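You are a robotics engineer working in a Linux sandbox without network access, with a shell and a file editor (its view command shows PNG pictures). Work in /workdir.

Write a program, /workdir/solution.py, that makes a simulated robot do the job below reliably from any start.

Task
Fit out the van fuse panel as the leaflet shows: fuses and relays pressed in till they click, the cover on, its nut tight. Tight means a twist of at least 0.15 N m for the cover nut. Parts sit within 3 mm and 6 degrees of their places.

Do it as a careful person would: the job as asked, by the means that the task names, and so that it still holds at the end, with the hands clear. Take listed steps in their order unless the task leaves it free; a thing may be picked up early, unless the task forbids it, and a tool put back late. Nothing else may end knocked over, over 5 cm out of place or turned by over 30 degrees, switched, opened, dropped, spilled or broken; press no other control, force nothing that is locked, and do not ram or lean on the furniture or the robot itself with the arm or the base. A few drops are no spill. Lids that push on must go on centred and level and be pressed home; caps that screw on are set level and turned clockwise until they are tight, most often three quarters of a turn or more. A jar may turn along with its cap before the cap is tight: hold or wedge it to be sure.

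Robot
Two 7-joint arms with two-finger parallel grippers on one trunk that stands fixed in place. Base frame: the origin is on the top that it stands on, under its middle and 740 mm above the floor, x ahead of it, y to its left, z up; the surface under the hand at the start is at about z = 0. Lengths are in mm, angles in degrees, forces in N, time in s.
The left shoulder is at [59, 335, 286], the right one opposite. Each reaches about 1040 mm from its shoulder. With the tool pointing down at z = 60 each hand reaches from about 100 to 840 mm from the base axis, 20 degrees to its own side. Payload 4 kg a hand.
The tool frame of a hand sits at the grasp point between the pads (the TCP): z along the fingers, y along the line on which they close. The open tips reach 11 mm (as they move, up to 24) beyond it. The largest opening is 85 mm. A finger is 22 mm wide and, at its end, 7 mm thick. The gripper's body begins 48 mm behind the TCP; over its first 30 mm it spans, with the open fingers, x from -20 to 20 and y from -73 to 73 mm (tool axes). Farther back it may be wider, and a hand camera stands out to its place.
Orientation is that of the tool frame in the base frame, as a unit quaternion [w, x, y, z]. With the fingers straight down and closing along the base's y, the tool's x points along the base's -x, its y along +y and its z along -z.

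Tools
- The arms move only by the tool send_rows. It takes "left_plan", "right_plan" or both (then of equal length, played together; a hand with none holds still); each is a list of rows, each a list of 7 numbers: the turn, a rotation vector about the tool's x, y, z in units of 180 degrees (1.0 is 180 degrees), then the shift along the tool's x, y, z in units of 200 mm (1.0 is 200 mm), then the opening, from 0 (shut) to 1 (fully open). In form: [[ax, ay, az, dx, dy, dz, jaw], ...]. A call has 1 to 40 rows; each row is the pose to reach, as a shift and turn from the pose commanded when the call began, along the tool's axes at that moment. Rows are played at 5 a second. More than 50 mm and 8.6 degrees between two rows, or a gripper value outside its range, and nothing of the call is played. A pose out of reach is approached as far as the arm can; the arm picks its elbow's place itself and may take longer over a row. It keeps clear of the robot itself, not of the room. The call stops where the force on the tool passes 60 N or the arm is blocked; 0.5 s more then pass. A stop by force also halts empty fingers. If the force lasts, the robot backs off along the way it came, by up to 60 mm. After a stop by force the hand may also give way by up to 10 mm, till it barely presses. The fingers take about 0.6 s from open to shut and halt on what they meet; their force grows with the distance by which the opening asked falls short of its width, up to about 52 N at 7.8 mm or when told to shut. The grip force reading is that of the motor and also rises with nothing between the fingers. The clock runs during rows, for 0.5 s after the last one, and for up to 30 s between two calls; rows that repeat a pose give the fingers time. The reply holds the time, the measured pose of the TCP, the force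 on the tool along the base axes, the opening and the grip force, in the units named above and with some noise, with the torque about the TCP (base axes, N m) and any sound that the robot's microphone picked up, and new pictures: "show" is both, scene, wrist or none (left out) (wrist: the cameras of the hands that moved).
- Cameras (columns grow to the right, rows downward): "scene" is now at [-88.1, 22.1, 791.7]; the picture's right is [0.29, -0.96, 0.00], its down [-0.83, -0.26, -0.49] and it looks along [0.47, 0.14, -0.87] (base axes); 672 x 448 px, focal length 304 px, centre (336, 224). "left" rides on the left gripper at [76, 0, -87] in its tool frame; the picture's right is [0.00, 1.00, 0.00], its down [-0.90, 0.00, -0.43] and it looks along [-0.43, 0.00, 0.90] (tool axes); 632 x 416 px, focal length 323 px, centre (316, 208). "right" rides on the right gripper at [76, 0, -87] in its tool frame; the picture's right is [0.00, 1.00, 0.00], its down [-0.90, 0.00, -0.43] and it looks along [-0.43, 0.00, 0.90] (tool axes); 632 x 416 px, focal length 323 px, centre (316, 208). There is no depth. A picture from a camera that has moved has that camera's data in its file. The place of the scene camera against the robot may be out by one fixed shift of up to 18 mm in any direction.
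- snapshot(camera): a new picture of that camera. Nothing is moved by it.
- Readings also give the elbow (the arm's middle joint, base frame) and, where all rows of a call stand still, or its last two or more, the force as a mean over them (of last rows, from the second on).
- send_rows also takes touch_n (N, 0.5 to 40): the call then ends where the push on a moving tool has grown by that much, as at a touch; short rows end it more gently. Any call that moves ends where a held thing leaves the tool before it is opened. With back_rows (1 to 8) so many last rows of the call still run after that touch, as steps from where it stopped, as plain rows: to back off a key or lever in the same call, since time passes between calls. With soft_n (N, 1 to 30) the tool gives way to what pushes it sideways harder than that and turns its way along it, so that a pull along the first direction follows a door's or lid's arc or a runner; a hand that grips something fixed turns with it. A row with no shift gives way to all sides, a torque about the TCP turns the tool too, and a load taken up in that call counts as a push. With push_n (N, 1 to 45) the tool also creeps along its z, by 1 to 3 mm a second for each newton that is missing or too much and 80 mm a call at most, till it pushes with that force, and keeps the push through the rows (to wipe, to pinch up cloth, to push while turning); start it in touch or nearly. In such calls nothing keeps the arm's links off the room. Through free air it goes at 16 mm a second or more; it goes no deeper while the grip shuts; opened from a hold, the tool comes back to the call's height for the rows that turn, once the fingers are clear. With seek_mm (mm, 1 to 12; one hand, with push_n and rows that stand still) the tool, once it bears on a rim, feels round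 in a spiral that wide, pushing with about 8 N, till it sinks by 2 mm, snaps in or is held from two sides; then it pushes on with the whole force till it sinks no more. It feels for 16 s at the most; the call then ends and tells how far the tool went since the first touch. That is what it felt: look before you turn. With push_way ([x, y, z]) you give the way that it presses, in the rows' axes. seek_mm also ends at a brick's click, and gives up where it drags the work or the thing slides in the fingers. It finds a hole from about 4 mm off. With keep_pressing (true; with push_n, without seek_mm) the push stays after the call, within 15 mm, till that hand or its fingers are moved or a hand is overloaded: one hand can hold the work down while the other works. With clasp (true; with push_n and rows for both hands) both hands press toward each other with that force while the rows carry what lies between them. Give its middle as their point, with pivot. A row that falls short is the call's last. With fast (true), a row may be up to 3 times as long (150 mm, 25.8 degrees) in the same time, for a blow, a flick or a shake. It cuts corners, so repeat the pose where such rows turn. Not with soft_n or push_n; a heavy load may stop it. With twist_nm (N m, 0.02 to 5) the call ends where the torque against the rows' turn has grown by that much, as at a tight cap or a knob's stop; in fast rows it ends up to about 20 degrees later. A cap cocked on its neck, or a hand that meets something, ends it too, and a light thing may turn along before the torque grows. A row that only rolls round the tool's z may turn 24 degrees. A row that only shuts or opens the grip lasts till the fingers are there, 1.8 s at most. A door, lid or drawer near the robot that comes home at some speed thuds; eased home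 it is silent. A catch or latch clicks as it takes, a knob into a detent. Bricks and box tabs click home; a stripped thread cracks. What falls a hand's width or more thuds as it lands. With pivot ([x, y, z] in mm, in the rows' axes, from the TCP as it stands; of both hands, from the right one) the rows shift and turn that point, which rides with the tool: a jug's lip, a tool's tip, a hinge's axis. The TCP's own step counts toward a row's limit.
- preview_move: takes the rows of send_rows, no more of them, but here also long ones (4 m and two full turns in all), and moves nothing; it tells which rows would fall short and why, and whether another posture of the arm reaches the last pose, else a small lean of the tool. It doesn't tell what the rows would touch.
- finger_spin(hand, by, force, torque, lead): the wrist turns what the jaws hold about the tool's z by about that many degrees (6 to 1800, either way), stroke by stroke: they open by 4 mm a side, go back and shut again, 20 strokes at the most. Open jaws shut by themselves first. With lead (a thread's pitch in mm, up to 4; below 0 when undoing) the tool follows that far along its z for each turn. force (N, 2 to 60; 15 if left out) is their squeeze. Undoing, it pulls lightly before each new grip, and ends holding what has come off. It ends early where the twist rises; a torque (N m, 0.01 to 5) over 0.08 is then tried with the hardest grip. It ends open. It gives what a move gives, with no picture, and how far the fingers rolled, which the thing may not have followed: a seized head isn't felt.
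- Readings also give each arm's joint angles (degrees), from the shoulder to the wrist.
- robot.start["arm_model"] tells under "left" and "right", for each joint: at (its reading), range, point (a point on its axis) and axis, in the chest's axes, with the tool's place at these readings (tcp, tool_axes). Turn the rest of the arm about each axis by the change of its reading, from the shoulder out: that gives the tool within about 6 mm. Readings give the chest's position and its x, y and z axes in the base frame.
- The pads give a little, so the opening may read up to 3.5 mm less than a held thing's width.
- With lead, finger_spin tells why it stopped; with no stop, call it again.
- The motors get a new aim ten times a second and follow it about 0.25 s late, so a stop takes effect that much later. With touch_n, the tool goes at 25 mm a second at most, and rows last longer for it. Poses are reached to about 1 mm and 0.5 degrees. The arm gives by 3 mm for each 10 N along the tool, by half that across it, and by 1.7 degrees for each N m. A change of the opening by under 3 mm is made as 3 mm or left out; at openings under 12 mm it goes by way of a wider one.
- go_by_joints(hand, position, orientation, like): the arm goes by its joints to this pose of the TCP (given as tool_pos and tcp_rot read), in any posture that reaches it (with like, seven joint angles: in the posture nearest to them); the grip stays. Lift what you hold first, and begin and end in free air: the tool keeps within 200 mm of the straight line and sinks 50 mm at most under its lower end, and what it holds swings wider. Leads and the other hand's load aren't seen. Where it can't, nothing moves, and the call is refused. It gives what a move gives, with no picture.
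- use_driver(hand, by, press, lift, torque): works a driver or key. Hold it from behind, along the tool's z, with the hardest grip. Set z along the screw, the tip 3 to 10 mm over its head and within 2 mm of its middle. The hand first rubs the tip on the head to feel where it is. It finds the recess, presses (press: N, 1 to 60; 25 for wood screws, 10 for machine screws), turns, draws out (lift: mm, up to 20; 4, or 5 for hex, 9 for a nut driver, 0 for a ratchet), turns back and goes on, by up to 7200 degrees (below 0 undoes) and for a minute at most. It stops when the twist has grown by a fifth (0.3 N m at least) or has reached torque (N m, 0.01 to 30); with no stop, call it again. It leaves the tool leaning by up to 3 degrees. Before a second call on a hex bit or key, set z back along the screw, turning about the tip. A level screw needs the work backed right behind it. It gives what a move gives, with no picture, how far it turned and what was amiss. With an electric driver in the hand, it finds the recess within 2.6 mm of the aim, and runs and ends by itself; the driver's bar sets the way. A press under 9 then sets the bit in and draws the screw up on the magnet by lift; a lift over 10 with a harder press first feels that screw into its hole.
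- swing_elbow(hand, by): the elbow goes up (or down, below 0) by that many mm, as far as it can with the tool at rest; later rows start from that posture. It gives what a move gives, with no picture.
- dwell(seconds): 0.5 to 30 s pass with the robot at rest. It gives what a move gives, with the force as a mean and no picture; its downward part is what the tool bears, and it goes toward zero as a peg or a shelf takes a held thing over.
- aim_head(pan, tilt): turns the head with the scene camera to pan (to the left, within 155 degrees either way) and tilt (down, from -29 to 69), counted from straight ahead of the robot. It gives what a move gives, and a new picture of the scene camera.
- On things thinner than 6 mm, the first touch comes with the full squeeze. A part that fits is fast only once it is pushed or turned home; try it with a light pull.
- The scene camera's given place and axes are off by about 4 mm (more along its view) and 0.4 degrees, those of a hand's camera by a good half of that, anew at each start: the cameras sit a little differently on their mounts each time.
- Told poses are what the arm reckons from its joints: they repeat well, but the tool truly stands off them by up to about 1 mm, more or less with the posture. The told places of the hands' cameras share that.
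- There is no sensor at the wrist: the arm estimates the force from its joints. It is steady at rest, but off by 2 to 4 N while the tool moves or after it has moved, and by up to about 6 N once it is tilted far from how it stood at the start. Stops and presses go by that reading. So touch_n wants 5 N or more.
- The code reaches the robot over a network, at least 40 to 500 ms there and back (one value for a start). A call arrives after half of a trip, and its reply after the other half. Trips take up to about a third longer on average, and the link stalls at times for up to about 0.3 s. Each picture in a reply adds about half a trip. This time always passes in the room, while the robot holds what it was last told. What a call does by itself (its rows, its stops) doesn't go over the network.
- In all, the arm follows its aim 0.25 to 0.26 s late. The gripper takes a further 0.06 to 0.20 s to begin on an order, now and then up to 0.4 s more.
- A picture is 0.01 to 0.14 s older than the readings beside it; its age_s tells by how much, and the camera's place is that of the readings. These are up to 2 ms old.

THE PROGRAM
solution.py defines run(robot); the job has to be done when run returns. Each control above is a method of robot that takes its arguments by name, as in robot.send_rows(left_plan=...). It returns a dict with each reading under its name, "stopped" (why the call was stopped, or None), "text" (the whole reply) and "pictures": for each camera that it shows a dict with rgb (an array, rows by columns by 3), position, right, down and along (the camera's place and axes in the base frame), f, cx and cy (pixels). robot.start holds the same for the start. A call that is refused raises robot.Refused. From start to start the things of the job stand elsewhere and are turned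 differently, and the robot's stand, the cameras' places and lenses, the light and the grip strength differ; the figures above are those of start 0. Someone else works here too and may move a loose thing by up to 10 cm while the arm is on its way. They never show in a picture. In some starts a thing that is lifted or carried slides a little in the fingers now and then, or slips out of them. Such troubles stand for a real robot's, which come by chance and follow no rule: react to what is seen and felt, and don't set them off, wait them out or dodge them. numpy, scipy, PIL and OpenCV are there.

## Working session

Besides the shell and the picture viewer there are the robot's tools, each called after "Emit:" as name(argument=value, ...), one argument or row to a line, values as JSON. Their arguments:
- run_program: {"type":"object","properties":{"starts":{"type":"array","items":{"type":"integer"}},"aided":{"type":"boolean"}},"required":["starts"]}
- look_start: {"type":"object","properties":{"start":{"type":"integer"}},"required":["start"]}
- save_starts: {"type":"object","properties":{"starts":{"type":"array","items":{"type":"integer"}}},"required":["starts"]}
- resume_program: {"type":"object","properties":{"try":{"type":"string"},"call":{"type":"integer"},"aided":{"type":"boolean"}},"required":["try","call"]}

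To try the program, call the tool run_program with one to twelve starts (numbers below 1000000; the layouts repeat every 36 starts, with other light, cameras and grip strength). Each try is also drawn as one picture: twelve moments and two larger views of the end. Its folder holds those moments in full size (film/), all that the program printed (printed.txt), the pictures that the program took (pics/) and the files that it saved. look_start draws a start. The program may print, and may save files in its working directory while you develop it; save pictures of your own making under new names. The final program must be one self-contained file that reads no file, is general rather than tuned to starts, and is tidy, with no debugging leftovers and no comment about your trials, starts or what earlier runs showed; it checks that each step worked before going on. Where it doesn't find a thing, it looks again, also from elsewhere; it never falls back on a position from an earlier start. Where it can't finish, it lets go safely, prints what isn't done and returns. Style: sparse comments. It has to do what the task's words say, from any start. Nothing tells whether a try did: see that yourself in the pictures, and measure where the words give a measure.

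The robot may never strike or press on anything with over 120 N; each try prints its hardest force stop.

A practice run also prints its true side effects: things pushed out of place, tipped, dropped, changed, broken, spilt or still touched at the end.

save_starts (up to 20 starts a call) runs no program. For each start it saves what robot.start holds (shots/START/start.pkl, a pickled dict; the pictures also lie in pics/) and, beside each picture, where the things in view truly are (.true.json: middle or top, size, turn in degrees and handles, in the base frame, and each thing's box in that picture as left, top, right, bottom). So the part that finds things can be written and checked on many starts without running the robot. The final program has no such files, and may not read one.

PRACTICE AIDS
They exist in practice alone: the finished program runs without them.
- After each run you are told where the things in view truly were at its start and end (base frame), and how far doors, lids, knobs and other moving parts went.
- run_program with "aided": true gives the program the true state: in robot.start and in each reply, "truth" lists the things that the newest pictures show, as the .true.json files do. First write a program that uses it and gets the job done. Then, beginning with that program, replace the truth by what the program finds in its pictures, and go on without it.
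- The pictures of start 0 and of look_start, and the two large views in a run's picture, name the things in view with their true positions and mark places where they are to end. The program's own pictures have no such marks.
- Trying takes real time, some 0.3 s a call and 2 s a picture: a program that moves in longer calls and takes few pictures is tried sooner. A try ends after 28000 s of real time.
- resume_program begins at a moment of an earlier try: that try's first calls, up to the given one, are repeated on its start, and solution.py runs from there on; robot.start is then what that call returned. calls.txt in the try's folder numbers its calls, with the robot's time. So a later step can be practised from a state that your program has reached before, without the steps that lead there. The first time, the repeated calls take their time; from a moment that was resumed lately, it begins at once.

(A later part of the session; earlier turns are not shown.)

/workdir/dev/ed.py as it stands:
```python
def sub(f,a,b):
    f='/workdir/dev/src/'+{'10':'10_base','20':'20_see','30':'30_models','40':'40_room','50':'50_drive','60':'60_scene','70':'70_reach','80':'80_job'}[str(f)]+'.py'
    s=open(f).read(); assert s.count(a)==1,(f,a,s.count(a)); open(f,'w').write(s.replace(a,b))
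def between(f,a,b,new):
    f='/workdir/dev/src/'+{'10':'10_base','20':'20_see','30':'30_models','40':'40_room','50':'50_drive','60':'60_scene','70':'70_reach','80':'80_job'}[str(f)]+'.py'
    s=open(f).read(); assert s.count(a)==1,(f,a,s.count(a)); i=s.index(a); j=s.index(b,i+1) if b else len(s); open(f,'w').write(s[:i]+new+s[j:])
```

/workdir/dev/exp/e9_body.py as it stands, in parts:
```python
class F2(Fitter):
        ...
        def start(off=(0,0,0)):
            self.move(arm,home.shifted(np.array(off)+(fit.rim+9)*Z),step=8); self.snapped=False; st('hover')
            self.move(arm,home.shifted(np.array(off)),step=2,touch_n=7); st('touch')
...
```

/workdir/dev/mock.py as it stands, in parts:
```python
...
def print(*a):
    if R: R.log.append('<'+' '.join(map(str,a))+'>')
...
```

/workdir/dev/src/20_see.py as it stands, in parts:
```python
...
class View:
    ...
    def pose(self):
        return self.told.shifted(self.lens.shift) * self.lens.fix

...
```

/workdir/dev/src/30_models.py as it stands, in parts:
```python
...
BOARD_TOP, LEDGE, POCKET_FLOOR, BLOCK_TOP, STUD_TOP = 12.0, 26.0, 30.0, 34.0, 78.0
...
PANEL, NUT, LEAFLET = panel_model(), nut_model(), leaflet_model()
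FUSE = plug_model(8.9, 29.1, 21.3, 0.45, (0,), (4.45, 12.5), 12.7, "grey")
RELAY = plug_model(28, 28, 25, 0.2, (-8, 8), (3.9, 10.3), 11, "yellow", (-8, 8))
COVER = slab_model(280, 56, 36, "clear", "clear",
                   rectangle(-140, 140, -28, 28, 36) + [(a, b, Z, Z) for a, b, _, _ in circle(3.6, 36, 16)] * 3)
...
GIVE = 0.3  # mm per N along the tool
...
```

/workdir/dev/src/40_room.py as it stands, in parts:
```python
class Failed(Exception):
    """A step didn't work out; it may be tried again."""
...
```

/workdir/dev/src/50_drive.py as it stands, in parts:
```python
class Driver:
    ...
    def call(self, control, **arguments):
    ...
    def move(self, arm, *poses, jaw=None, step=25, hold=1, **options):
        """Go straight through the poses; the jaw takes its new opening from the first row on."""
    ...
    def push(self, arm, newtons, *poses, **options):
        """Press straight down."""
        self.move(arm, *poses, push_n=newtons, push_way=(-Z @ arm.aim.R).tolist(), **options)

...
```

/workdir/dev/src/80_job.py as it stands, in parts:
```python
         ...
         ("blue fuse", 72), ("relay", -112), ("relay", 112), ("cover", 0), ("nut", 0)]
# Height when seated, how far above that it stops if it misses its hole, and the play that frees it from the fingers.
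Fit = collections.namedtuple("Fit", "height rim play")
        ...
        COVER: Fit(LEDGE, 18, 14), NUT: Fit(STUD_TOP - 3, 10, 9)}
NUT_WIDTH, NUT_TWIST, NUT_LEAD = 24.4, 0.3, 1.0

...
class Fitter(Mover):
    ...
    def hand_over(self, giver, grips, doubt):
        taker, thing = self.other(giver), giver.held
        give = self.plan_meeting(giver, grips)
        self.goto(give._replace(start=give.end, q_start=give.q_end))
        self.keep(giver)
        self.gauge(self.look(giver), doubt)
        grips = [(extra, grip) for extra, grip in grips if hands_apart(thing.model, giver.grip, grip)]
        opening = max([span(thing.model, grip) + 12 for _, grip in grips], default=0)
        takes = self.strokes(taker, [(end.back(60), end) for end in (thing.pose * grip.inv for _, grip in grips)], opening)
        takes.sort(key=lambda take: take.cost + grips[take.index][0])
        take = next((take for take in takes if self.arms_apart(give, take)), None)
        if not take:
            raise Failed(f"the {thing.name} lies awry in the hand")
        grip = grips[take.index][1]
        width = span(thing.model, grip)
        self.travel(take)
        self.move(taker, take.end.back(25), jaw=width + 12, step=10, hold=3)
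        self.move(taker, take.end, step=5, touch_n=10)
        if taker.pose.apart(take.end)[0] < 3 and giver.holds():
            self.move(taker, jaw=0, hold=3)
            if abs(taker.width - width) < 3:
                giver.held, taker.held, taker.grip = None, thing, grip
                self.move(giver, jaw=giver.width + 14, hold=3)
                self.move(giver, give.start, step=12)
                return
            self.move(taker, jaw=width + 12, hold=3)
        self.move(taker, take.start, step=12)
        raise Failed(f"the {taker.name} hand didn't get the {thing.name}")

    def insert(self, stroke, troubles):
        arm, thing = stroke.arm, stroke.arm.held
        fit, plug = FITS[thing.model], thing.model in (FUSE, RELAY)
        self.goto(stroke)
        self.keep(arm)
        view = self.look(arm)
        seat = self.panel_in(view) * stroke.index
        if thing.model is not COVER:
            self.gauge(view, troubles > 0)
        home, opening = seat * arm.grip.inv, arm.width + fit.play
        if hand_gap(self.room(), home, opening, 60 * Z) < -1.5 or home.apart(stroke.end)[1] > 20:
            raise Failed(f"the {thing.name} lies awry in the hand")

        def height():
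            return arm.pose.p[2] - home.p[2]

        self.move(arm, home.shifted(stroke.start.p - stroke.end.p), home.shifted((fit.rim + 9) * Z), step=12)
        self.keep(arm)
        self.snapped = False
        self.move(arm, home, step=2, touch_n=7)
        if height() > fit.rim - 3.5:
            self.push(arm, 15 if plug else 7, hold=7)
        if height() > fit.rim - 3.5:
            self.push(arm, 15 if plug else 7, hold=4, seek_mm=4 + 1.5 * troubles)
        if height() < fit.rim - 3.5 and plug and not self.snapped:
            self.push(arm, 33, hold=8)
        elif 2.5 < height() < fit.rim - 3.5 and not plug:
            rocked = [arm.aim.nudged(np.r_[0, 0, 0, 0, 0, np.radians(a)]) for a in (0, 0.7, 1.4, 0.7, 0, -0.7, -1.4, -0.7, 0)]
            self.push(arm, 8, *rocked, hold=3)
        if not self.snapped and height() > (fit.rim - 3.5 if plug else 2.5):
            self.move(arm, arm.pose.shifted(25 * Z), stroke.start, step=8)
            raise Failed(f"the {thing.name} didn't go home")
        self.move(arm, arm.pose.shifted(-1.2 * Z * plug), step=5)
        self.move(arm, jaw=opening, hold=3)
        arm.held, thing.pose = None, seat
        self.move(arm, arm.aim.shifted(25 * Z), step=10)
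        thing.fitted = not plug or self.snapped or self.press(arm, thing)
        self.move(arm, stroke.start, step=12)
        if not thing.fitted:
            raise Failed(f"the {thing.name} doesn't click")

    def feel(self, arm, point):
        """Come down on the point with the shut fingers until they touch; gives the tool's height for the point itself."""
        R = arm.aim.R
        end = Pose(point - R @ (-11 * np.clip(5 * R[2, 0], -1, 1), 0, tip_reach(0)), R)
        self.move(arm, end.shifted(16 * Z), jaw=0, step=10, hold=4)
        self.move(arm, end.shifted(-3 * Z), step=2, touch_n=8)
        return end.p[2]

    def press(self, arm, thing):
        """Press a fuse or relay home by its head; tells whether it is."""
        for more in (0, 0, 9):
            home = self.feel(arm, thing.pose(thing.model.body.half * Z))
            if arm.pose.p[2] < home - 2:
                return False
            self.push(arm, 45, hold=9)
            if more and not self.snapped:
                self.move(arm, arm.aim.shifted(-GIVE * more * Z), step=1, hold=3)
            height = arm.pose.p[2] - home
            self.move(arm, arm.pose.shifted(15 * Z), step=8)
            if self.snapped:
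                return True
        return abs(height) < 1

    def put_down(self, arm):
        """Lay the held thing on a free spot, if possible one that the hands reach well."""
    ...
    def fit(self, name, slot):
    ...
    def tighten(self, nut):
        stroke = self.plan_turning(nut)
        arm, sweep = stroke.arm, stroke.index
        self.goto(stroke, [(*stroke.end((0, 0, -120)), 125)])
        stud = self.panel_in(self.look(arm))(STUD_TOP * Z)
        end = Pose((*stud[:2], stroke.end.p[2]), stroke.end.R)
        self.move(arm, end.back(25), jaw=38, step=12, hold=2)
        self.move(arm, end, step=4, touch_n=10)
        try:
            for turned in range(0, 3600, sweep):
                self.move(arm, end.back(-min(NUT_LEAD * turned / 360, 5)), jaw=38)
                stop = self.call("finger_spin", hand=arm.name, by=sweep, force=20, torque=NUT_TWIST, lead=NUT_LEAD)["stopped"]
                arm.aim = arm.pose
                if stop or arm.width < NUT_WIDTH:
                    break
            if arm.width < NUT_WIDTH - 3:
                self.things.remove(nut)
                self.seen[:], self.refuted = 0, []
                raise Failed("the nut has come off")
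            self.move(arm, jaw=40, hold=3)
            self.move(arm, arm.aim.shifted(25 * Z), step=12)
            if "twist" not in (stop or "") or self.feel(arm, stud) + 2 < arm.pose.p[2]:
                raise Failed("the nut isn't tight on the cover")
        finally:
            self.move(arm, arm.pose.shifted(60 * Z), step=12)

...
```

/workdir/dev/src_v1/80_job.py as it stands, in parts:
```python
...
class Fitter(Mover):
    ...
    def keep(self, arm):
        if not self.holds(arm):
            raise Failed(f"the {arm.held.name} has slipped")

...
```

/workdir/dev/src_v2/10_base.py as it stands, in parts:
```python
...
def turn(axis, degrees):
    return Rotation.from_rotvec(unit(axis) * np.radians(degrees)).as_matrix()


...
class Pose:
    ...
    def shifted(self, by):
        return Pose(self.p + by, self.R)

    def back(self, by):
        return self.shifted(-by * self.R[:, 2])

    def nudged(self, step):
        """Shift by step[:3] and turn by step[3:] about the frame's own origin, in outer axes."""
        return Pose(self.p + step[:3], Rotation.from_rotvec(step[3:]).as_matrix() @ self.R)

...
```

```bash
cd /workdir/dev; cat mock.py; cat exp/d1.py; cat data.py; cat p.py; cat ed.py; cat mk.sh; cat exp/common.py
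```

```text
from data import *
import time,traceback
class MockRobot:
    class Refused(Exception): pass
    def __init__(self,s):
        self.start,_,A=load(s); self.truth=[true_thing(t) for t in A if t['name']!='brown fuse']
        self.ch={h:Chain(self.start,h) for h in HANDS}
        self.q={h:np.array(self.start[h+'_joint angles'],float) for h in HANDS}
        self.pose={h:self.ch[h].tool(self.q[h]) for h in HANDS}
        self.w={h:85.2 for h in HANDS}; self.t=0; self.n=0; self.pics=0; self.F=None; self.log=[]; self.worst=99; self.spins=0; self.exposed=0; self.deep=(0,)
    def reply(self,text='',stopped=None):
        r={'text':text,'stopped':stopped,'clock':self.t}; self.n+=1
        for h in HANDS:
            x,y,z,w=Rotation.from_matrix(self.pose[h].R).as_quat()
            r.update({h+'_tool_pos':self.pose[h].p,h+'_tcp_rot':[w,x,y,z],h+'_joint angles':self.q[h].copy(),h+'_width':self.w[h],h+'_wrist_force':[0,0,0]})
        return r
    def send_rows(self,left_plan=None,right_plan=None,**o):
        h='left' if left_plan else 'right'; rows=left_plan or right_plan; P=self.pose[h]
        assert len(rows)<=40,len(rows)
        for r in rows:
            T=P*Pose(np.array(r[3:6])*200,Rotation.from_rotvec(np.array(r[:3])*np.pi).as_matrix())
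            Q,ok=self.ch[h].settle([self.q[h]],T.p,T.R)
            if not ok[0]:
                if self.ch[h].slack(Q)[0]<-3 or self.ch[h].tool(Q[0]).apart(T)[0]>2: self.log.append(f'SHORT {h} slack {self.ch[h].slack(Q)[0]:.0f}'); break
            self.q[h]=Q[0]; self.pose[h]=T
        self.t+=len(rows)*0.2+0.5
        jaw=rows[-1][6]*85.2; arm=self.F.arms[HANDS.index(h)]
        near=[t for t in self.F.things if t.model in FITS and norm(t.pose(t.model.body.middle)-self.pose[h]((0,0,20)))<(60 if t.model is COVER else 24) and not (t.fitted and t.model is not NUT)]
        self.w[h]=jaw
        if arm.held: self.w[h]=max(jaw,span(arm.held.model,arm.grip))
        elif near: 
            t=min(near,key=lambda t:norm(t.pose.p-self.pose[h]((0,0,20)))); self.w[h]=max(jaw,span(t.model,self.pose[h].inv*t.pose))
        return self.reply('heard: snap' if 'push_n' in o else '')
    def go_by_joints(self,hand,position,orientation,like):
        w,*v=orientation; T=Pose(position,Rotation.from_quat([*v,w]).as_matrix())
        self.t+=1+np.abs(like-self.q[hand]).max()/50
        arm=self.F.arms[HANDS.index(hand)]; b=arm.balls(like)[0]; lee=self.F.room().leeway(b)
        if lee.min()<0:
            self.exposed+=1
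            if lee.min()<self.deep[0]: self.deep=(round(lee.min()),hand[0],int(lee.argmin()),self.F.panel.pose.inv(b[lee.argmin(),:3]).round(),self.n)
            if VERB: builtins.print(hand,round(lee.min()),lee.argmin(),self.F.panel.pose.inv(b[lee.argmin(),:3]).round(),self.F.panel.pose.inv(b[[8,14,18],:3]).round().tolist())
        self.q[hand]=np.array(like); self.pose[hand]=T
        return self.reply()
    def finger_spin(self,hand,**k):
        self.spins+=1; self.w[hand]=36; return self.reply(stopped='twist' if self.spins>2 else None)
class Mock(Fitter):
    def look(self,arm=None):
        self.robot.pics+=1
        class V: pass
        v=V(); v.arm=arm; return v
    def notice(self,view):
        for t in self.things: t.sure=True
    def gauge(self,view,doubt): pass
    def panel_in(self,view): return self.panel.pose
    def survey(self):
        V=[self.view(self.robot.start['pictures'][c],a) for c,a in zip(('scene','left','right'),[None]+self.arms)]
        self.lay_out(V); self.chart(V,LARGE); self.seen[:]=1
        T=self.robot.truth; names={t.name for t in T}
        P=self.panel; yaw=round(yaw_of(P.pose.R[:,0])/45)*45; P.pose=flat(*P.pose.p[:2],yaw)
        for t in T:
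            if t.name in('fuse holder','relay holder'): P.pose=t.pose*Pose(R=np.eye(3)) ; P.pose=flat(*t.pose.p[:2],yaw)*Pose((350 if 'fuse' in t.name else -260,35,0))
        self.things=[P]+T
        if 'leaflet' not in names: self.chart(V,['leaflet'])
        for n,x in (('fuse holder',-350),('relay holder',260)):
            if n not in names: self.things.append(Thing(n,LARGE[n][0],P.pose*Pose((x,-35,0)),9,1))
        self.fence()
        for arm in self.free: self.look_at(self.panel.pose((0, 0, BLOCK_TOP)), 270, self.panel.pose(PANEL.corners), (), [arm])
    def find(self,name,near):
        if not self.named(name): raise Stuck('hidden')
    def grasp(self,plan,thing):
        self.robot.log.append(f'{plan.arm.name[0].upper()}{plan.cost:.0f}/t{np.degrees(np.arccos(-plan.end.R[2,2].clip(-1,1))):.0f}/w{plan.index-span(thing.model,plan.end.inv*thing.pose):.0f}'); super().grasp(plan,thing)
    def put_down(self,arm): self.robot.log.append('PUT'); super().put_down(arm)
    def park(self,arm,avoid): self.robot.log.append('p'); super().park(arm,avoid)
    def plan_meeting(self,g,grips):
        s=super().plan_meeting(g,grips); self.robot.log.append(f'm{(s.end*g.grip).p[2]:.0f}'); return s
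    def plan_turning(self,nut):
        s=super().plan_turning(nut); self.robot.log.append(f'sweep{s.index}'); return s
    def feel(self,arm,point):
        return super().feel(arm,point)
    def insert(self,stroke,seek): self.robot.log.append(f'i{stroke.arm.name[0].upper()}{stroke.cost:.0f}/t{np.degrees(np.arccos(-stroke.end.R[2,2].clip(-1,1))):.0f}'); super().insert(stroke,seek)
def print(*a):
    if R: R.log.append('<'+' '.join(map(str,a))+'>')
import builtins,data,dl
dl.print=print
R=None; VERB=len(sys.argv)>2
if __name__=='__main__':
  for s in eval(sys.argv[1]):
    R=MockRobot(s); F=Mock(R); R.F=F; t0=time.time()
    try:
        F.survey()
        for step in STEPS:
            R.log.append('| '+step[0][:3])
            try: F.fit(*step)
            except Stuck as e:
                R.log.append(f'STUCK({e})')
                for a in F.arms:
                    if a.held: F.things.remove(a.held); a.held=None
        F.secure(); F.retire()
    except Exception as e: R.log.append('EXC '+traceback.format_exc()[-700:])
    builtins.print(s,f'cpu {time.time()-t0:.0f}s sim {R.t:.0f}s calls {R.n} pics {R.pics} exposed {R.exposed} deep {R.deep}',' '.join(R.log)[:1500],flush=True)

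import time as _time
_Fitter=Fitter
def _yawerr(a,b,sym): return (yaw_of(a)-yaw_of(b)+sym/2)%sym-sym/2
class Fitter(_Fitter):
    clock=0; ncall=0; truth=[]
    def call(self,control,**a):
        try: r=super().call(control,**a)
        except Failed as e:
            self.say('REFUSED',e,{k:np.round(v,1) for k,v in a.items() if k in('like','position')},[x.q for x in self.arms]); raise
        self.clock=r.get('clock',self.clock); self.ncall+=1
        if r.get('truth') is not None and r.get('pictures'): self.truth=r['truth']
        extra=[l for l in r.get('text','').split('\n') if 'joints allow' not in l and not any(l.startswith(k) for k in('left_','right_','clock','chest','head pan','picture')) and l.strip()]
        if r.get('stopped') or (extra and control!='snapshot') or 'push_n' in a:
            h=a.get('hand') or ('left' if 'left_plan' in a else 'right'); arm=self.arms[HANDS.index(h)]
            self.say('   .',control,h,{k:v for k,v in a.items() if k.endswith(('_n','_mm'))},'p',arm.pose.p,'F',arm.force,'w',arm.width,'|',' | '.join(extra).replace('the force on the tool changed by as much as was asked; the commanded pose now lies on the row\'s line, as far along as the tool got','touch')[:300])
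        return r
    def say(self,*a): print(f'[{self.ncall} {self.clock:.0f}s]',*a)
    def err(self,t):
        T=[true_thing(x) for x in self.truth if x['name']!='brown fuse']
        T=[x for x in T if x.name==t.name]
        if not T: return 'no truth'
        x=min(T,key=lambda x:norm(x.pose.p-t.pose.p))
        ax=2 if t.model in(FUSE,RELAY) and abs(x.pose.R[2,2])<0.7 else 0
        return f'd {t.pose.p-x.pose.p} yaw {_yawerr(t.pose.R[:,ax],x.pose.R[:,ax],360 if ax==2 else 180):.1f}'
    def listing(self):
        for t in self.things:
            if not t.fitted: self.say('      ',t.name,t.pose.p,f'up {t.pose.R[2].round(1)} sharp {t.sharp:.2f} fit {t.fit:.2f}',self.err(t))
    def survey(self):
        self.truth=self.robot.start.get('truth',[])
        t=_time.process_time(); super().survey(); self.truth=self.robot.start.get('truth',[])
        self.say('survey cpu',_time.process_time()-t,'panel',self.panel.pose.p,yaw_of(self.panel.pose.R[:,0]))
        for l in [self.head]+[a.lens for a in self.arms]: self.say('   fix',l.fix.p,np.degrees(l.fix.rotvec))
        self.listing()
    def fit(self,name,slot):
        self.say('=== FIT',name,slot); super().fit(name,slot)
    def grasp(self,plan,thing):
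        self.say('grasp',thing.name,plan.arm.name,f'cost {plan.cost:.0f} tilt {np.degrees(np.arccos(-plan.end.R[2,2].clip(-1,1))):.0f} open {plan.index:.0f} sharp {thing.sharp:.2f} fit {thing.fit:.2f} up {thing.pose.R[2].round(1)}',thing.pose.p,self.err(thing))
        super().grasp(plan,thing); self.say('   width',plan.arm.width)
    def gauge(self,view,doubt):
        a=view.arm; g=a.grip; view.mask(fingers=False)
        sc=view.trace(a.held.model.outline,view.tool*g,grid(*[np.linspace(-0.8,0.8,5)]*2)@view.tool.R.T[::2]).max()
        super().gauge(view,doubt); h=a.grip
        self.say('gauge',a.name,f'score {sc:.2f}',*(('SLID',h.p-g.p,np.degrees(Pose(R=h.R@g.R.T).rotvec)) if h is not g else ()),'w',a.width,'| vs truth',self.err(a.held))
    def study(self,name,point):
        self.say('STUDY',name,point); super().study(name,point)
        for t in self.named(name): self.say('      ',t.name,t.pose.p,f'up {t.pose.R[2].round(2)} sharp {t.sharp:.2f} fit {t.fit:.2f} studied {t.studied}',self.err(t))
    def press(self,arm,thing): self.say('PRESS'); return super().press(arm,thing)
    def scan(self): self.say('SCAN'); super().scan(); self.listing()
    def panel_in(self,view):
        p=super().panel_in(view); d=self.panel.pose.inv*p
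        self.say('panel_in',d.p,np.degrees(d.rotvec[2]).round(2)); return p
    def hand_over(self,giver,grips,doubt):
        self.say('hand_over',giver.name); super().hand_over(giver,grips,doubt); self.say('   width',self.other(giver).width)
    def insert(self,stroke,seek):
        self.say('insert',stroke.arm.name); super().insert(stroke,seek); self.say('   done')
    def put_down(self,arm): self.say('PUT_DOWN',arm.name); super().put_down(arm)
    def lose(self,arm): self.say('LOSE',arm.name); super().lose(arm); self.listing()
    def park(self,arm,avoid): self.say('park',arm.name); super().park(arm,avoid)
    def look_at(self,point,*a,**k): self.say('look_at',np.array(point)); return super().look_at(point,*a,**k)
    def tighten(self,nut): self.say('tighten'); super().tighten(nut)
    def swing(self,arm,q,target=None):
        q0=arm.q; ok=super().swing(arm,q,target)
        if not ok: self.say('BUMP',arm.name,'from',q0,'to',q,'at',arm.q,arm.pose.apart(target or arm.chain.tool(q)),self.back and self.panel.pose.inv(arm.balls(arm.q)[0,[8,14,18],:3]).round().tolist())
        return ok
    records=[]
    def view(self,picture,arm=None):
        v=super().view(picture,arm)
        pic=dict(picture); pic['rgb']=cv2.imencode('.png',np.ascontiguousarray(picture['rgb']))[1]
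        P=lambda p:None if p is None else (p.p,p.R)
        import sys; f=sys._getframe(1); stack=[]
        while f and len(stack)<4: stack.append(f.f_code.co_name); f=f.f_back
        self.records.append(dict(n=self.ncall,pic=pic,arm=arm and arm.name,stack=stack,truth=self.truth,slot=getattr(self,'slot',None),
            shift=self.head.shift.copy(),fixes=[P(l.fix) for l in [self.head]+[a.lens for a in self.arms]],
            arms=[dict(q=a.q,pose=P(a.pose),width=a.width,grip=P(a.grip),held=a.held and self.things.index(a.held)) for a in self.arms],
            things=[dict(name=t.name,pose=P(t.pose),sharp=t.sharp,fit=t.fit,fitted=t.fitted,studied=t.studied) for t in self.things],table=self.table))
        return v
_run=run
def run(robot):
    try: _run(robot)
    finally: pickle.dump(Fitter.records,open('records.pkl','wb'))
from dl import *
exec(open('/workdir/dev/exp/common.py').read())
def load(s):
    st=pickle.load(open(f'/workdir/shots/{s}/start.pkl','rb'))
    T={c:json.load(open(f'/workdir/shots/{s}/pics/000_{c}.true.json'))['things'] for c in ('scene','left','right')}
    allt={}
    for c in T:
        for t in T[c]: allt[(t['name'],tuple(t['centre']))]=t
    return st,T,list(allt.values())
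def panel_guess(things):
    h=[t for t in things if t['name']=='fuse holder']; r=[t for t in things if t['name']=='relay holder']
    return h,r
class Rob:
    class Refused(Exception): pass
def setup(s,cls=None):
    S,T,A=load(s); r=Rob(); r.start=S; D=(cls or Scene)(r)
    V=[D.view(S['pictures'][c],a) for c,a in zip(('scene','left','right'),[None]+D.arms)]
    return D,V,[true_thing(t) for t in A]
def yawerr(a,b,sym): return (yaw_of(a)-yaw_of(b)+sym/2)%sym-sym/2
def boxes(im,v,things,col,s=1):
    for t in things:
        bs=t.model.boxes
        if t.model is LEAFLET: segs=[(np.array((x,y,0.)),np.array((x,38,265.))) for x in(-210,210) for y in(-96,96)]+[(np.array((-210,y,z)),np.array((210,y,z))) for y,z in((96,0.),(-96,0.),(38,265.))]
        else: segs=[e[:2] for b in (bs if t.model in(FUSE,RELAY) else [t.model.body]) for e in b.edges()]
        for a,b in segs:
            P=t.pose(np.array([a,b]))
            if v.pose.inv(P)[:,2].min()<20: continue
            uv=((v.project(P)+.5)*s-.5)*16
            cv2.line(im,*[tuple(int(c) for c in np.clip(u,-99999,99999)) for u in uv],col,1,cv2.LINE_AA,4)
    return im
def pic(v,s=1): return cv2.resize(np.clip(v.colour[:,:,::-1]*110,0,255).astype('u1'),None,fx=s,fy=s,interpolation=cv2.INTER_CUBIC)
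MODELS={**{k:v[0] for k,v in SMALL.items()},**{k:v[0] for k,v in LARGE.items()}}
class Replay:
    def __init__(self,run,cls=None):
        d=glob.glob(f'/workdir/runs/{run}*')[0]; self.s=int(d.split('start')[-1]); self.rec=pickle.load(open(d+'/records.pkl','rb'))
        r=Rob(); r.start=load(self.s%36)[0]; self.D=(cls or Fitter)(r)
    def at(self,i,fixes=None):
        r=self.rec[i]; D=self.D; D.things=[]
        for t in r['things']:
            x=Thing(t['name'],MODELS[t['name']],Pose(*t['pose']),t['sharp'],t['fit']); x.fitted=t['fitted']; x.studied=t.get('studied',False); D.things.append(x)
        for l,f in zip([D.head]+[a.lens for a in D.arms],fixes or r['fixes']): l.fix=Pose(*f)
        D.head.shift=r.get('shift',np.zeros(3))
        for a,s in zip(D.arms,r['arms']):
            a.q,a.pose,a.width=s['q'],Pose(*s['pose']),s['width']; a.aim=a.pose; a.held=None if s['held'] is None else D.things[s['held']]; a.grip=s['grip'] and Pose(*s['grip'])
        if r['table'] is not None and D.cells is None and i>5:
            D.table=r['table']; D.cells=CELLS[D.inset(CELLS)>0]; D.seen=np.zeros(len(D.cells))
        D.slot=r['slot']; pic=dict(r['pic']); pic['rgb']=cv2.imdecode(pic['rgb'],1)
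        v=D.view(pic,r['arm'] and D.arms[HANDS.index(r['arm'])]); v.truth=r['truth']; v.n=r['n']; v.raw=Pose(pic['position'],v.told.R); return v
import sys,re,glob
f=glob.glob(f'/workdir/runs/{sys.argv[1]}*/printed.txt')[0]
last=None; out=[]
for l in open(f):
    l=l.rstrip(); m=re.search(r'\| hardest press of base, trunk or arm so far: (\d+) N',l)
    new=m and m.group(1)!=last
    if m: last=m.group(1)
    l=re.sub(r'\| hardest press of base, trunk or arm so far: \d+ N ?','',l); l=re.sub(r'\| stops so far: \d+(, the hardest at \d+ N)? ?','',l)
    l=l.replace(' (the readings are from after the stop); the commanded pose is now the measured one','')
    if new: l+=f' <<<PRESS {last}'
    if '   . ' in l and not new and '|' not in l and 'push_n' not in l: continue
    if len(sys.argv)>2 and re.search(sys.argv[2],l): continue
    print(l[:210])
def sub(f,a,b):
    f='/workdir/dev/src/'+{'10':'10_base','20':'20_see','30':'30_models','40':'40_room','50':'50_drive','60':'60_scene','70':'70_reach','80':'80_job'}[str(f)]+'.py'
    s=open(f).read(); assert s.count(a)==1,(f,a,s.count(a)); open(f,'w').write(s.replace(a,b))
def between(f,a,b,new):
    f='/workdir/dev/src/'+{'10':'10_base','20':'20_see','30':'30_models','40':'40_room','50':'50_drive','60':'60_scene','70':'70_reach','80':'80_job'}[str(f)]+'.py'
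    s=open(f).read(); assert s.count(a)==1,(f,a,s.count(a)); i=s.index(a); j=s.index(b,i+1) if b else len(s); open(f,'w').write(s[:i]+new+s[j:])
#!/bin/bash
# mk.sh exp  -> solution.py = src + common + exp
cd /workdir; cat dev/src/[1-8]*.py dev/exp/common.py dev/exp/$1.py > solution.py

import pickle
np.set_printoptions(precision=2, suppress=True, linewidth=200)
def true_thing(t):
    n=t["name"]; c=np.array(t["centre"]); d=turn(Z,t["yaw"])@X
    if "holder" in n:
        m=FUSE_HOLDER if "fuse" in n else RELAY_HOLDER
        return Thing(n,m,flat(c[0],c[1],t["yaw"]),9,1)
    if n=="fuse cover": return Thing("cover",COVER,flat(c[0],c[1],t["yaw"],c[2]-18),9,1)
    if n=="cover nut": return Thing("nut",NUT,flat(c[0],c[1],0,c[2]),9,1)
    if n=="leaflet": return Thing(n,LEAFLET,flat(c[0],c[1],t["yaw"]),9,1)
    m=RELAY if "relay" in n else FUSE; n="relay" if "relay" in n else n
    mid=m.boxes[1].half[2]
    if t["tilt"]<45: return Thing(n,m,flat(c[0],c[1],t["yaw"],c[2]+mid),9,1)
    p=c-d*mid; p[2]=m.body.half[0]
    return Thing(n,m,frame(p,-d,np.cross(-d,Z)),9,1)
def rep(D,arm,tag,r=None):
    print(tag,arm.name,'pos',arm.pose.p,'off',arm.aim.inv(arm.pose.p),'F',arm.force,'w',arm.width, (r or {}).get(arm.name+'_finger_force'),'t',(r or {}).get('clock'),(r or {}).get('stopped'))
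    if r: 
        extra=[l for l in r['text'].split('\n') if not any(l.startswith(k) for k in('left_','right_','clock','chest','head pan','picture'))]
        if extra: print('   ',' | '.join(extra)[:600])
def tr(D,arm,n):
    r=D.call('snapshot',camera=arm.name)
    for t in r.get('truth',[]):
        if n in t['name'] and 'holder' not in t['name']: print('   ',t['name'],t['centre'],t['yaw'],t['tilt'],arm.pose.p)
```

```bash
cd /workdir/dev; ls exp runs 2>/dev/null; ls ../runs; cat exp/e9_body.py; python3 p.py 030_start1 | cut -c1-190 | tail -40
```

```text
exp:
common.py
d1.py
d1_nomain.py
d2.py
e1.py
e10.py
e10_body.py
e2.py
e3.py
e4.py
e5.py
e6.py
e7.py
e8.py
e9.py
e9_body.py
spin.py
003_start1
004_start3
005_start3
006_start3
007_start3
008_start3
009_start3
010_start3
011_start3
012_start3
013_start3
014_start3
015_start3
016_start3
017_start3
018_start3
019_start3
020_start3
021_start1
021_start22
022_start22
023_start22
024_start22
025_start1
025_start22
026_start1
026_start32
027_start32
028_start32
029_start32
030_start1

class F2(Fitter):
    def insert(self,stroke,troubles):
        arm,thing=stroke.arm,stroke.arm.held; fit=FITS[thing.model]
        self.goto(stroke); view=self.look(arm); seat=self.panel_in(view)*stroke.index; self.gauge(view,False)
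        home=seat*arm.grip.inv
        self.say('home',home.p,arm.name,arm.q)
        def st(tag):
            print('      >>',tag,'rel',arm.pose.p-home.p,'F',arm.force,'rot',np.degrees(Pose(R=arm.pose.R@home.R.T).rotvec),self.snapped)
        def start(off=(0,0,0)):
            self.move(arm,home.shifted(np.array(off)+(fit.rim+9)*Z),step=8); self.snapped=False; st('hover')
            self.move(arm,home.shifted(np.array(off)),step=2,touch_n=7); st('touch')
        def out():
            self.push(arm,3,hold=6); st('eased')
            self.move(arm,arm.pose.shifted(40*Z),step=2); st('out')
        def circle(r,n=12): return [arm.aim.shifted(r*np.array([np.cos(a),np.sin(a),0])) for a in np.arange(n+1)*2*np.pi/n]+[arm.aim]
        for o in ({'soft_n':2},{},{'soft_n':4},{}):
            print('==',o); start(); self.push(arm,20,hold=7); st('20')
            for f in (26,30,33,36,40,45):
                if not self.snapped: self.push(arm,f,hold=9,**o); st(f)
            out()
        raise Stuck('end')
def run(robot):
    D=F2(robot); D.survey()
    try: D.fit('relay',112)
    except Stuck: pass
[73 198s]    . send_rows left {'touch_n': 7} p [ 193.5 -260.7   71.3] F [-0.4  0.6 -1. ] w 28.3 | stopped in row 10 (left hand): touch
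      >> touch rel [0.28 2.21 4.76] F [-0.4  0.6 -1. ] rot [0.45 0.07 0.16] False
[74 200s]    . send_rows left {'push_n': 20} p [ 193.6 -261.3   71. ] F [-1.7 10.8 20.2] w 28.3 |
      >> 20 rel [0.38 1.61 4.46] F [-1.7 10.8 20.2] rot [0.56 0.07 0.05] False
[75 202s]    . send_rows left {'push_n': 26, 'soft_n': 4} p [ 193.6 -260.    70.7] F [-1.1  5.1 26.3] w 28.1 |
      >> 26 rel [0.38 2.91 4.16] F [-1.1  5.1 26.3] rot [-0.93  0.3   0.05] False
[76 205s]    . send_rows left {'push_n': 30, 'soft_n': 4} p [ 193.4 -260.3   69.3] F [-0.7  3.3 28.6] w 28.1 |
      >> 30 rel [0.18 2.61 2.76] F [-0.7  3.3 28.6] rot [-1.27  0.18  0.05] False
[77 208s]    . send_rows left {'push_n': 33, 'soft_n': 4} p [ 193.4 -260.4   69.1] F [-1.3  2.8 32.5] w 28.1 |
      >> 33 rel [0.18 2.51 2.56] F [-1.3  2.8 32.5] rot [-1.39  0.07  0.05] False
[78 210s]    . send_rows left {'push_n': 36, 'soft_n': 4} p [ 193.6 -260.9   68.6] F [-1.5  2.4 35.2] w 28.1 |
      >> 36 rel [0.38 2.01 2.06] F [-1.5  2.4 35.2] rot [-1.5  -0.04  0.05] False
[79 213s]    . send_rows left {'push_n': 40, 'soft_n': 4} p [ 193.6 -261.2   68.2] F [-2.   3.5 40.8] w 28.1 |
      >> 40 rel [0.38 1.71 1.66] F [-2.   3.5 40.8] rot [-1.73 -0.16  0.05] False
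[80 215s]    . send_rows left {'push_n': 45, 'soft_n': 4} p [ 193.2 -261.4   67.7] F [-1.5  3.2 44.7] w 28.1 |
      >> 45 rel [-0.02  1.51  1.16] F [-1.5  3.2 44.7] rot [-1.84 -0.27  0.05] False
[81 217s]    . send_rows left {'push_n': 3} p [ 193.2 -261.3   67.7] F [  1.  -12.7   2.8] w 28.1 |
      >> eased rel [-0.02  1.61  1.16] F [  1.  -12.7   2.8] rot [-1.84 -0.27  0.05] False
      >> out rel [0.68 3.01 3.36] F [  5.1 -26.  -31.2] rot [-1.16  0.64  0.05] False
== {}
      >> hover rel [0.48 2.61 3.76] F [  3.8 -17.2 -22.5] rot [-0.13  0.41  0.05] False
[84 226s]    . send_rows left {'touch_n': 7} p [ 193.5 -260.6   70.3] F [-0.5  1.5  0.5] w 28.3 | stopped in row 8 (left hand): touch
      >> touch rel [0.28 2.31 3.76] F [-0.5  1.5  0.5] rot [-0.13  0.41  0.05] False
[85 228s]    . send_rows left {'push_n': 20} p [ 193.5 -260.8   70.2] F [-1.7  9.  19.3] w 28.3 |
      >> 20 rel [0.28 2.11 3.66] F [-1.7  9.  19.3] rot [0.1  0.41 0.05] False
[86 230s]    . send_rows left {'push_n': 26} p [ 193.6 -261.1   69.9] F [-2.3 10.5 26.5] w 28.1 |
      >> 26 rel [0.38 1.81 3.36] F [-2.3 10.5 26.5] rot [-0.01  0.41  0.05] False
[87 233s]    . send_rows left {'push_n': 30} p [ 193.7 -261.6   68.7] F [-2.8 12.  30.8] w 28.1 |
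      >> 30 rel [0.48 1.31 2.16] F [-2.8 12.  30.8] rot [0.1  0.3  0.05] False
[88 236s]    . send_rows left {'push_n': 33} p [ 193.7 -262.1   68.3] F [-3.2 12.9 34. ] w 28.1 |
      >> 33 rel [0.48 0.81 1.76] F [-3.2 12.9 34. ] rot [0.1  0.3  0.05] False
[89 238s]    . send_rows left {'push_n': 36} p [ 193.6 -262.2   68.1] F [-3.6 12.8 35.5] w 28.1 |
      >> 36 rel [0.38 0.71 1.56] F [-3.6 12.8 35.5] rot [-0.01  0.3   0.05] False
[90 241s]    . send_rows left {'push_n': 40} p [ 193.5 -262.2   68.1] F [-4.2 15.  40.2] w 28.1 |
      >> 40 rel [0.28 0.71 1.56] F [-4.2 15.  40.2] rot [-0.13  0.18  0.05] False
[91 243s]    . send_rows left {'push_n': 45} p [ 193.5 -262.2   68. ] F [-4.7 17.1 44.8] w 28.1 |
      >> 45 rel [0.28 0.71 1.46] F [-4.7 17.1 44.8] rot [-0.24  0.07  0.05] False
[92 245s]    . send_rows left {'push_n': 3} p [ 193.5 -262.1   68. ] F [-1.4 -0.8  2.1] w 28.1 |
      >> eased rel [0.28 0.81 1.46] F [-1.4 -0.8  2.1] rot [-0.24  0.18  0.05] False
      >> out rel [0.48 2.51 4.26] F [  5.1 -23.2 -29.5] rot [0.1  0.76 0.05] False
```

```bash
cd /workdir/dev; cp -r src src_v3; cat > /tmp/e.py <<'EOF'
from ed import *
between(80,"        def height():\n            return arm.pose.p[2] - home.p[2]\n","    def feel(self",'''        self.move(arm, home.shifted(stroke.start.p - stroke.end.p), home.shifted((fit.rim + 9) * Z), step=12)
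        self.keep(arm)
        if not self.enter(arm, home, fit, 4 + 1.5 * troubles):
            self.move(arm, arm.pose.shifted(25 * Z), stroke.start, step=8)
            raise Failed(f"the {thing.name} didn't go home")
        self.move(arm, jaw=opening, hold=3)
        arm.held, thing.pose = None, seat
        self.move(arm, arm.aim.shifted(25 * Z), step=10)
        thing.fitted = not fit.forces or self.snapped or self.press(arm, thing)
        self.move(arm, stroke.start, step=12)
        if not thing.fitted:
            raise Failed(f"the {thing.name} doesn't click")

    def enter(self, arm, home, fit, seek):
        """Lower the held thing into its seat, feeling for the way in if need be; tells whether it has found it."""
        self.snapped = False
        self.move(arm, home, step=2, touch_n=7)
        mouth = home.p[2] + np.clip(arm.pose.p[2] - home.p[2] - 2.2, fit.rim - 3.5, fit.rim - 1.2)
        for options in ({"hold": 7}, {"hold": 4, "seek_mm": seek}):
            if arm.pose.p[2] > mouth and not self.snapped:
                self.push(arm, 21 if fit.forces else 7, **options)
        inside = arm.pose.p[2] < mouth
        if inside and not fit.forces and arm.pose.p[2] > home.p[2] + 2.5:
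            rocked = [arm.aim.nudged(np.r_[0, 0, 0, 0, 0, np.radians(a)]) for a in (0, 0.7, 1.4, 0.7, 0, -0.7, -1.4, -0.7, 0)]
            self.push(arm, 8, *rocked, hold=3)
        self.drive(arm, fit.forces * inside)
        return self.snapped or inside if fit.forces else arm.pose.p[2] < home.p[2] + 2.5

    def drive(self, arm, forces, more=0):
        """Press with one force after the other till it clicks, giving way and stirring to free a jam; then ease off."""
        shift = np.zeros(3)
        for k, newtons in enumerate(forces):
            if not self.snapped:
                step = 0.25 * arm.force * (1, 1, 0) * (k > 0)
                ring = [arm.aim.shifted(step + 2 * turn(Z, a) @ X) for a in range(0, 361, 30) if k]
                self.push(arm, newtons, *ring, arm.aim.shifted(step), hold=4 if k else 8)
                shift += step
        if more and not self.snapped:
            self.move(arm, arm.aim.shifted(-GIVE * more * Z), step=1, hold=3)
        if arm.force[2] > 6:
            self.push(arm, 3, arm.aim.shifted(-shift), hold=6)

''')
between(80,"        for more in (0, 0, 9):\n","    def put_down(self",'''        for more in (0, 9):
            home = self.feel(arm, thing.pose(thing.model.body.half * Z))
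            if arm.pose.p[2] < home - 2:
                return False
            self.drive(arm, (45, 45), more)
            height = arm.pose.p[2] - home
            self.move(arm, arm.pose.shifted(15 * Z), step=8)
            if self.snapped:
                return True
        return abs(height) < 1

''')
between(80,"# Height when seated","NUT_WIDTH, NUT_TWIST",'''# Height when seated, how far above that it stops if it misses its hole, the play that frees it from the fingers,
# and the forces with which the fingers can push it.
Fit = collections.namedtuple("Fit", "height rim play forces")
FITS = {FUSE: Fit(POCKET_FLOOR + 10.65, 12.7, 4.3, (33, 33)), RELAY: Fit(POCKET_FLOOR + 12.5, 11, 6, (33, 38, 38)),
        COVER: Fit(LEDGE, 18, 14, ()), NUT: Fit(STUD_TOP - 3, 10, 9, ())}
''')
sub(80,"        fit, plug = FITS[thing.model], thing.model in (FUSE, RELAY)\n","        fit = FITS[thing.model]\n")
sub(80,'''            raise Failed(f"the {thing.name} lies awry in the hand")

        self.move(arm, home.shifted(stroke''','''            raise Failed(f"the {thing.name} lies awry in the hand")
        self.move(arm, home.shifted(stroke''')
between(80,"            for turned in range(0, 3600, sweep):","            self.move(arm, jaw=40, hold=3)",'''            for turned in range(0, 3600, sweep):
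                if arm.width < 30:
                    self.move(arm, jaw=38, hold=2)
                self.move(arm, end.back(-min(NUT_LEAD * turned / 360, 5)), jaw=38)
                stop = self.call("finger_spin", hand=arm.name, by=sweep, force=20, torque=NUT_TWIST, lead=NUT_LEAD)["stopped"]
                arm.aim = arm.pose
                if arm.width < NUT_WIDTH - 5:
                    self.things.remove(nut)
                    self.seen[:], self.refuted = 0, []
                    raise Failed("the nut has come off")
                if stop:
                    break
''')
EOF
python3 /tmp/e.py; grep -n "fit.forces \* inside" src/80_job.py; python3 -c "print((1,2)*__import__('numpy').bool_(True))"; python3 p.py 021_start22 'park|panel_in|width|look_at' | grep -n -i -A12 tighten | head -40
```

```text
226:[508 1215s] tighten
227-[516 1240s]    . finger_spin left {} p [ 194.5 -248.8   97.3] F [-1.5 -2.1  0.6] w 22.7 | fingers rolled: 150.0 | strokes: 2
228-the nut isn't tight on the cover; trying again
229:[519 1245s] tighten
230-[528 1268s]    . finger_spin left {} p [ 195.3 -248.8   96.6] F [-0.9 -2.   0.3] w 24.4 | fingers rolled: 150.0 | strokes: 2
231-[530 1283s]    . finger_spin left {} p [ 193.9 -248.5   97.1] F [-1.2 -2.3  1.6] w 22.7 | fingers rolled: 150.0 | strokes: 2
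232-the nut isn't tight on the cover; trying again
233:[533 1288s] tighten
234-[541 1313s]    . finger_spin left {} p [ 194.8 -249.3   96.6] F [-0.5 -2.   0.2] w 24.4 | fingers rolled: 150.0 | strokes: 2
235-[543 1328s]    . finger_spin left {} p [ 194.5 -249.2   96.8] F [-1.9 -1.9  1. ] w 24.4 | fingers rolled: 150.0 | strokes: 2
236-[545 1342s]    . finger_spin left {} p [ 194.6 -249.1   97.2] F [-1.4 -3.   2. ] w 22.7 | fingers rolled: 150.0 | strokes: 2
237-the nut isn't tight on the cover; trying again
238:[548 1347s] tighten
239-[556 1376s]    . finger_spin left {} p [ 194.8 -250.2   97.2] F [-2.4 -2.7  0.1] w 24.4 | fingers rolled: 150.0 | strokes: 2
240-[558 1390s]    . finger_spin left {} p [ 194.4 -249.6   97. ] F [-0.9 -2.6  0.8] w 24.4 | fingers rolled: 150.0 | strokes: 2
241-[560 1405s]    . finger_spin left {} p [ 194.1 -250.7   97.1] F [-0.7 -3.3 -0.5] w 22.7 | fingers rolled: 150.0 | strokes: 2
242-the nut isn't tight on the cover; trying again
243:the nut couldn't be tightened
244:Not done: tightening the nutTraceback (most recent call last):
  File "/tmp/e.py", line 1, in <module>
    from ed import *
ModuleNotFoundError: No module named 'ed'
Traceback (most recent call last):
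  File "<string>", line 1, in <module>
    print((1,2)*__import__('numpy').bool_(True))
          ~~~~~^~~~~~~~~~~~~~~~~~~~~~~~~~~~~~~~
TypeError: can't multiply sequence by non-int of type 'numpy.bool'
```

```bash
cd /workdir/dev; export PYTHONPATH=/workdir/dev; sed -i 's/fit.forces \* inside/fit.forces if inside else ()/' /tmp/e.py; python3 /tmp/e.py; sed -n '/def insert/,/def put_down/p' src/80_job.py
```

```text
    def insert(self, stroke, troubles):
        arm, thing = stroke.arm, stroke.arm.held
        fit = FITS[thing.model]
        self.goto(stroke)
        self.keep(arm)
        view = self.look(arm)
        seat = self.panel_in(view) * stroke.index
        if thing.model is not COVER:
            self.gauge(view, troubles > 0)
        home, opening = seat * arm.grip.inv, arm.width + fit.play
        if hand_gap(self.room(), home, opening, 60 * Z) < -1.5 or home.apart(stroke.end)[1] > 20:
            raise Failed(f"the {thing.name} lies awry in the hand")
        self.move(arm, home.shifted(stroke.start.p - stroke.end.p), home.shifted((fit.rim + 9) * Z), step=12)
        self.keep(arm)
        if not self.enter(arm, home, fit, 4 + 1.5 * troubles):
            self.move(arm, arm.pose.shifted(25 * Z), stroke.start, step=8)
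            raise Failed(f"the {thing.name} didn't go home")
        self.move(arm, jaw=opening, hold=3)
        arm.held, thing.pose = None, seat
        self.move(arm, arm.aim.shifted(25 * Z), step=10)
        thing.fitted = not fit.forces or self.snapped or self.press(arm, thing)
        self.move(arm, stroke.start, step=12)
        if not thing.fitted:
            raise Failed(f"the {thing.name} doesn't click")

    def enter(self, arm, home, fit, seek):
        """Lower the held thing into its seat, feeling for the way in if need be; tells whether it has found it."""
        self.snapped = False
        self.move(arm, home, step=2, touch_n=7)
        mouth = home.p[2] + np.clip(arm.pose.p[2] - home.p[2] - 2.2, fit.rim - 3.5, fit.rim - 1.2)
        for options in ({"hold": 7}, {"hold": 4, "seek_mm": seek}):
            if arm.pose.p[2] > mouth and not self.snapped:
                self.push(arm, 21 if fit.forces else 7, **options)
        inside = arm.pose.p[2] < mouth
        if inside and not fit.forces and arm.pose.p[2] > home.p[2] + 2.5:
            rocked = [arm.aim.nudged(np.r_[0, 0, 0, 0, 0, np.radians(a)]) for a in (0, 0.7, 1.4, 0.7, 0, -0.7, -1.4, -0.7, 0)]
            self.push(arm, 8, *rocked, hold=3)
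        self.drive(arm, fit.forces if inside else ())
        return self.snapped or inside if fit.forces else arm.pose.p[2] < home.p[2] + 2.5

    def drive(self, arm, forces, more=0):
        """Press with one force after the other till it clicks, giving way and stirring to free a jam; then ease off."""
        shift = np.zeros(3)
        for k, newtons in enumerate(forces):
            if not self.snapped:
                step = 0.25 * arm.force * (1, 1, 0) * (k > 0)
                ring = [arm.aim.shifted(step + 2 * turn(Z, a) @ X) for a in range(0, 361, 30) if k]
                self.push(arm, newtons, *ring, arm.aim.shifted(step), hold=4 if k else 8)
                shift += step
        if more and not self.snapped:
            self.move(arm, arm.aim.shifted(-GIVE * more * Z), step=1, hold=3)
        if arm.force[2] > 6:
            self.push(arm, 3, arm.aim.shifted(-shift), hold=6)

    def feel(self, arm, point):
        """Come down on the point with the shut fingers until they touch; gives the tool's height for the point itself."""
        R = arm.aim.R
        end = Pose(point - R @ (-11 * np.clip(5 * R[2, 0], -1, 1), 0, tip_reach(0)), R)
        self.move(arm, end.shifted(16 * Z), jaw=0, step=10, hold=4)
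        self.move(arm, end.shifted(-3 * Z), step=2, touch_n=8)
        return end.p[2]

    def press(self, arm, thing):
        """Press a fuse or relay home by its head; tells whether it is."""
        for more in (0, 9):
            home = self.feel(arm, thing.pose(thing.model.body.half * Z))
            if arm.pose.p[2] < home - 2:
                return False
            self.drive(arm, (45, 45), more)
            height = arm.pose.p[2] - home
            self.move(arm, arm.pose.shifted(15 * Z), step=8)
            if self.snapped:
                return True
        return abs(height) < 1

    def put_down(self, arm):
```

```bash
cd /workdir/dev; export OMP_NUM_THREADS=1 OPENBLAS_NUM_THREADS=1; timeout 200 python3 mock.py '[0]' | cut -c1-700; ./mk.sh d1
```

```text
0 cpu 38s sim 478s calls 264 pics 31 exposed 0 deep (0,) p p | yel L29/t0/w14 m150 p iR29/t0 p | gre L21/t0/w14 m150 iR27/t0 | yel L32/t15/w14 m150 p iR22/t0 p | ora L22/t0/w14 m150 p iR18/t0 p | red L21/t0/w14 m150 p iR22/t0 p | blu L21/t0/w14 m150 iR21/t0 | rel p R26/t0/w14 m150 iL17/t0 | rel R45/t0/w14 m150 iL69/t0 | cov L0/t0/w14 iL43/t0 | nut L0/t0/w14 iL34/t0 sweep150 p p p
```

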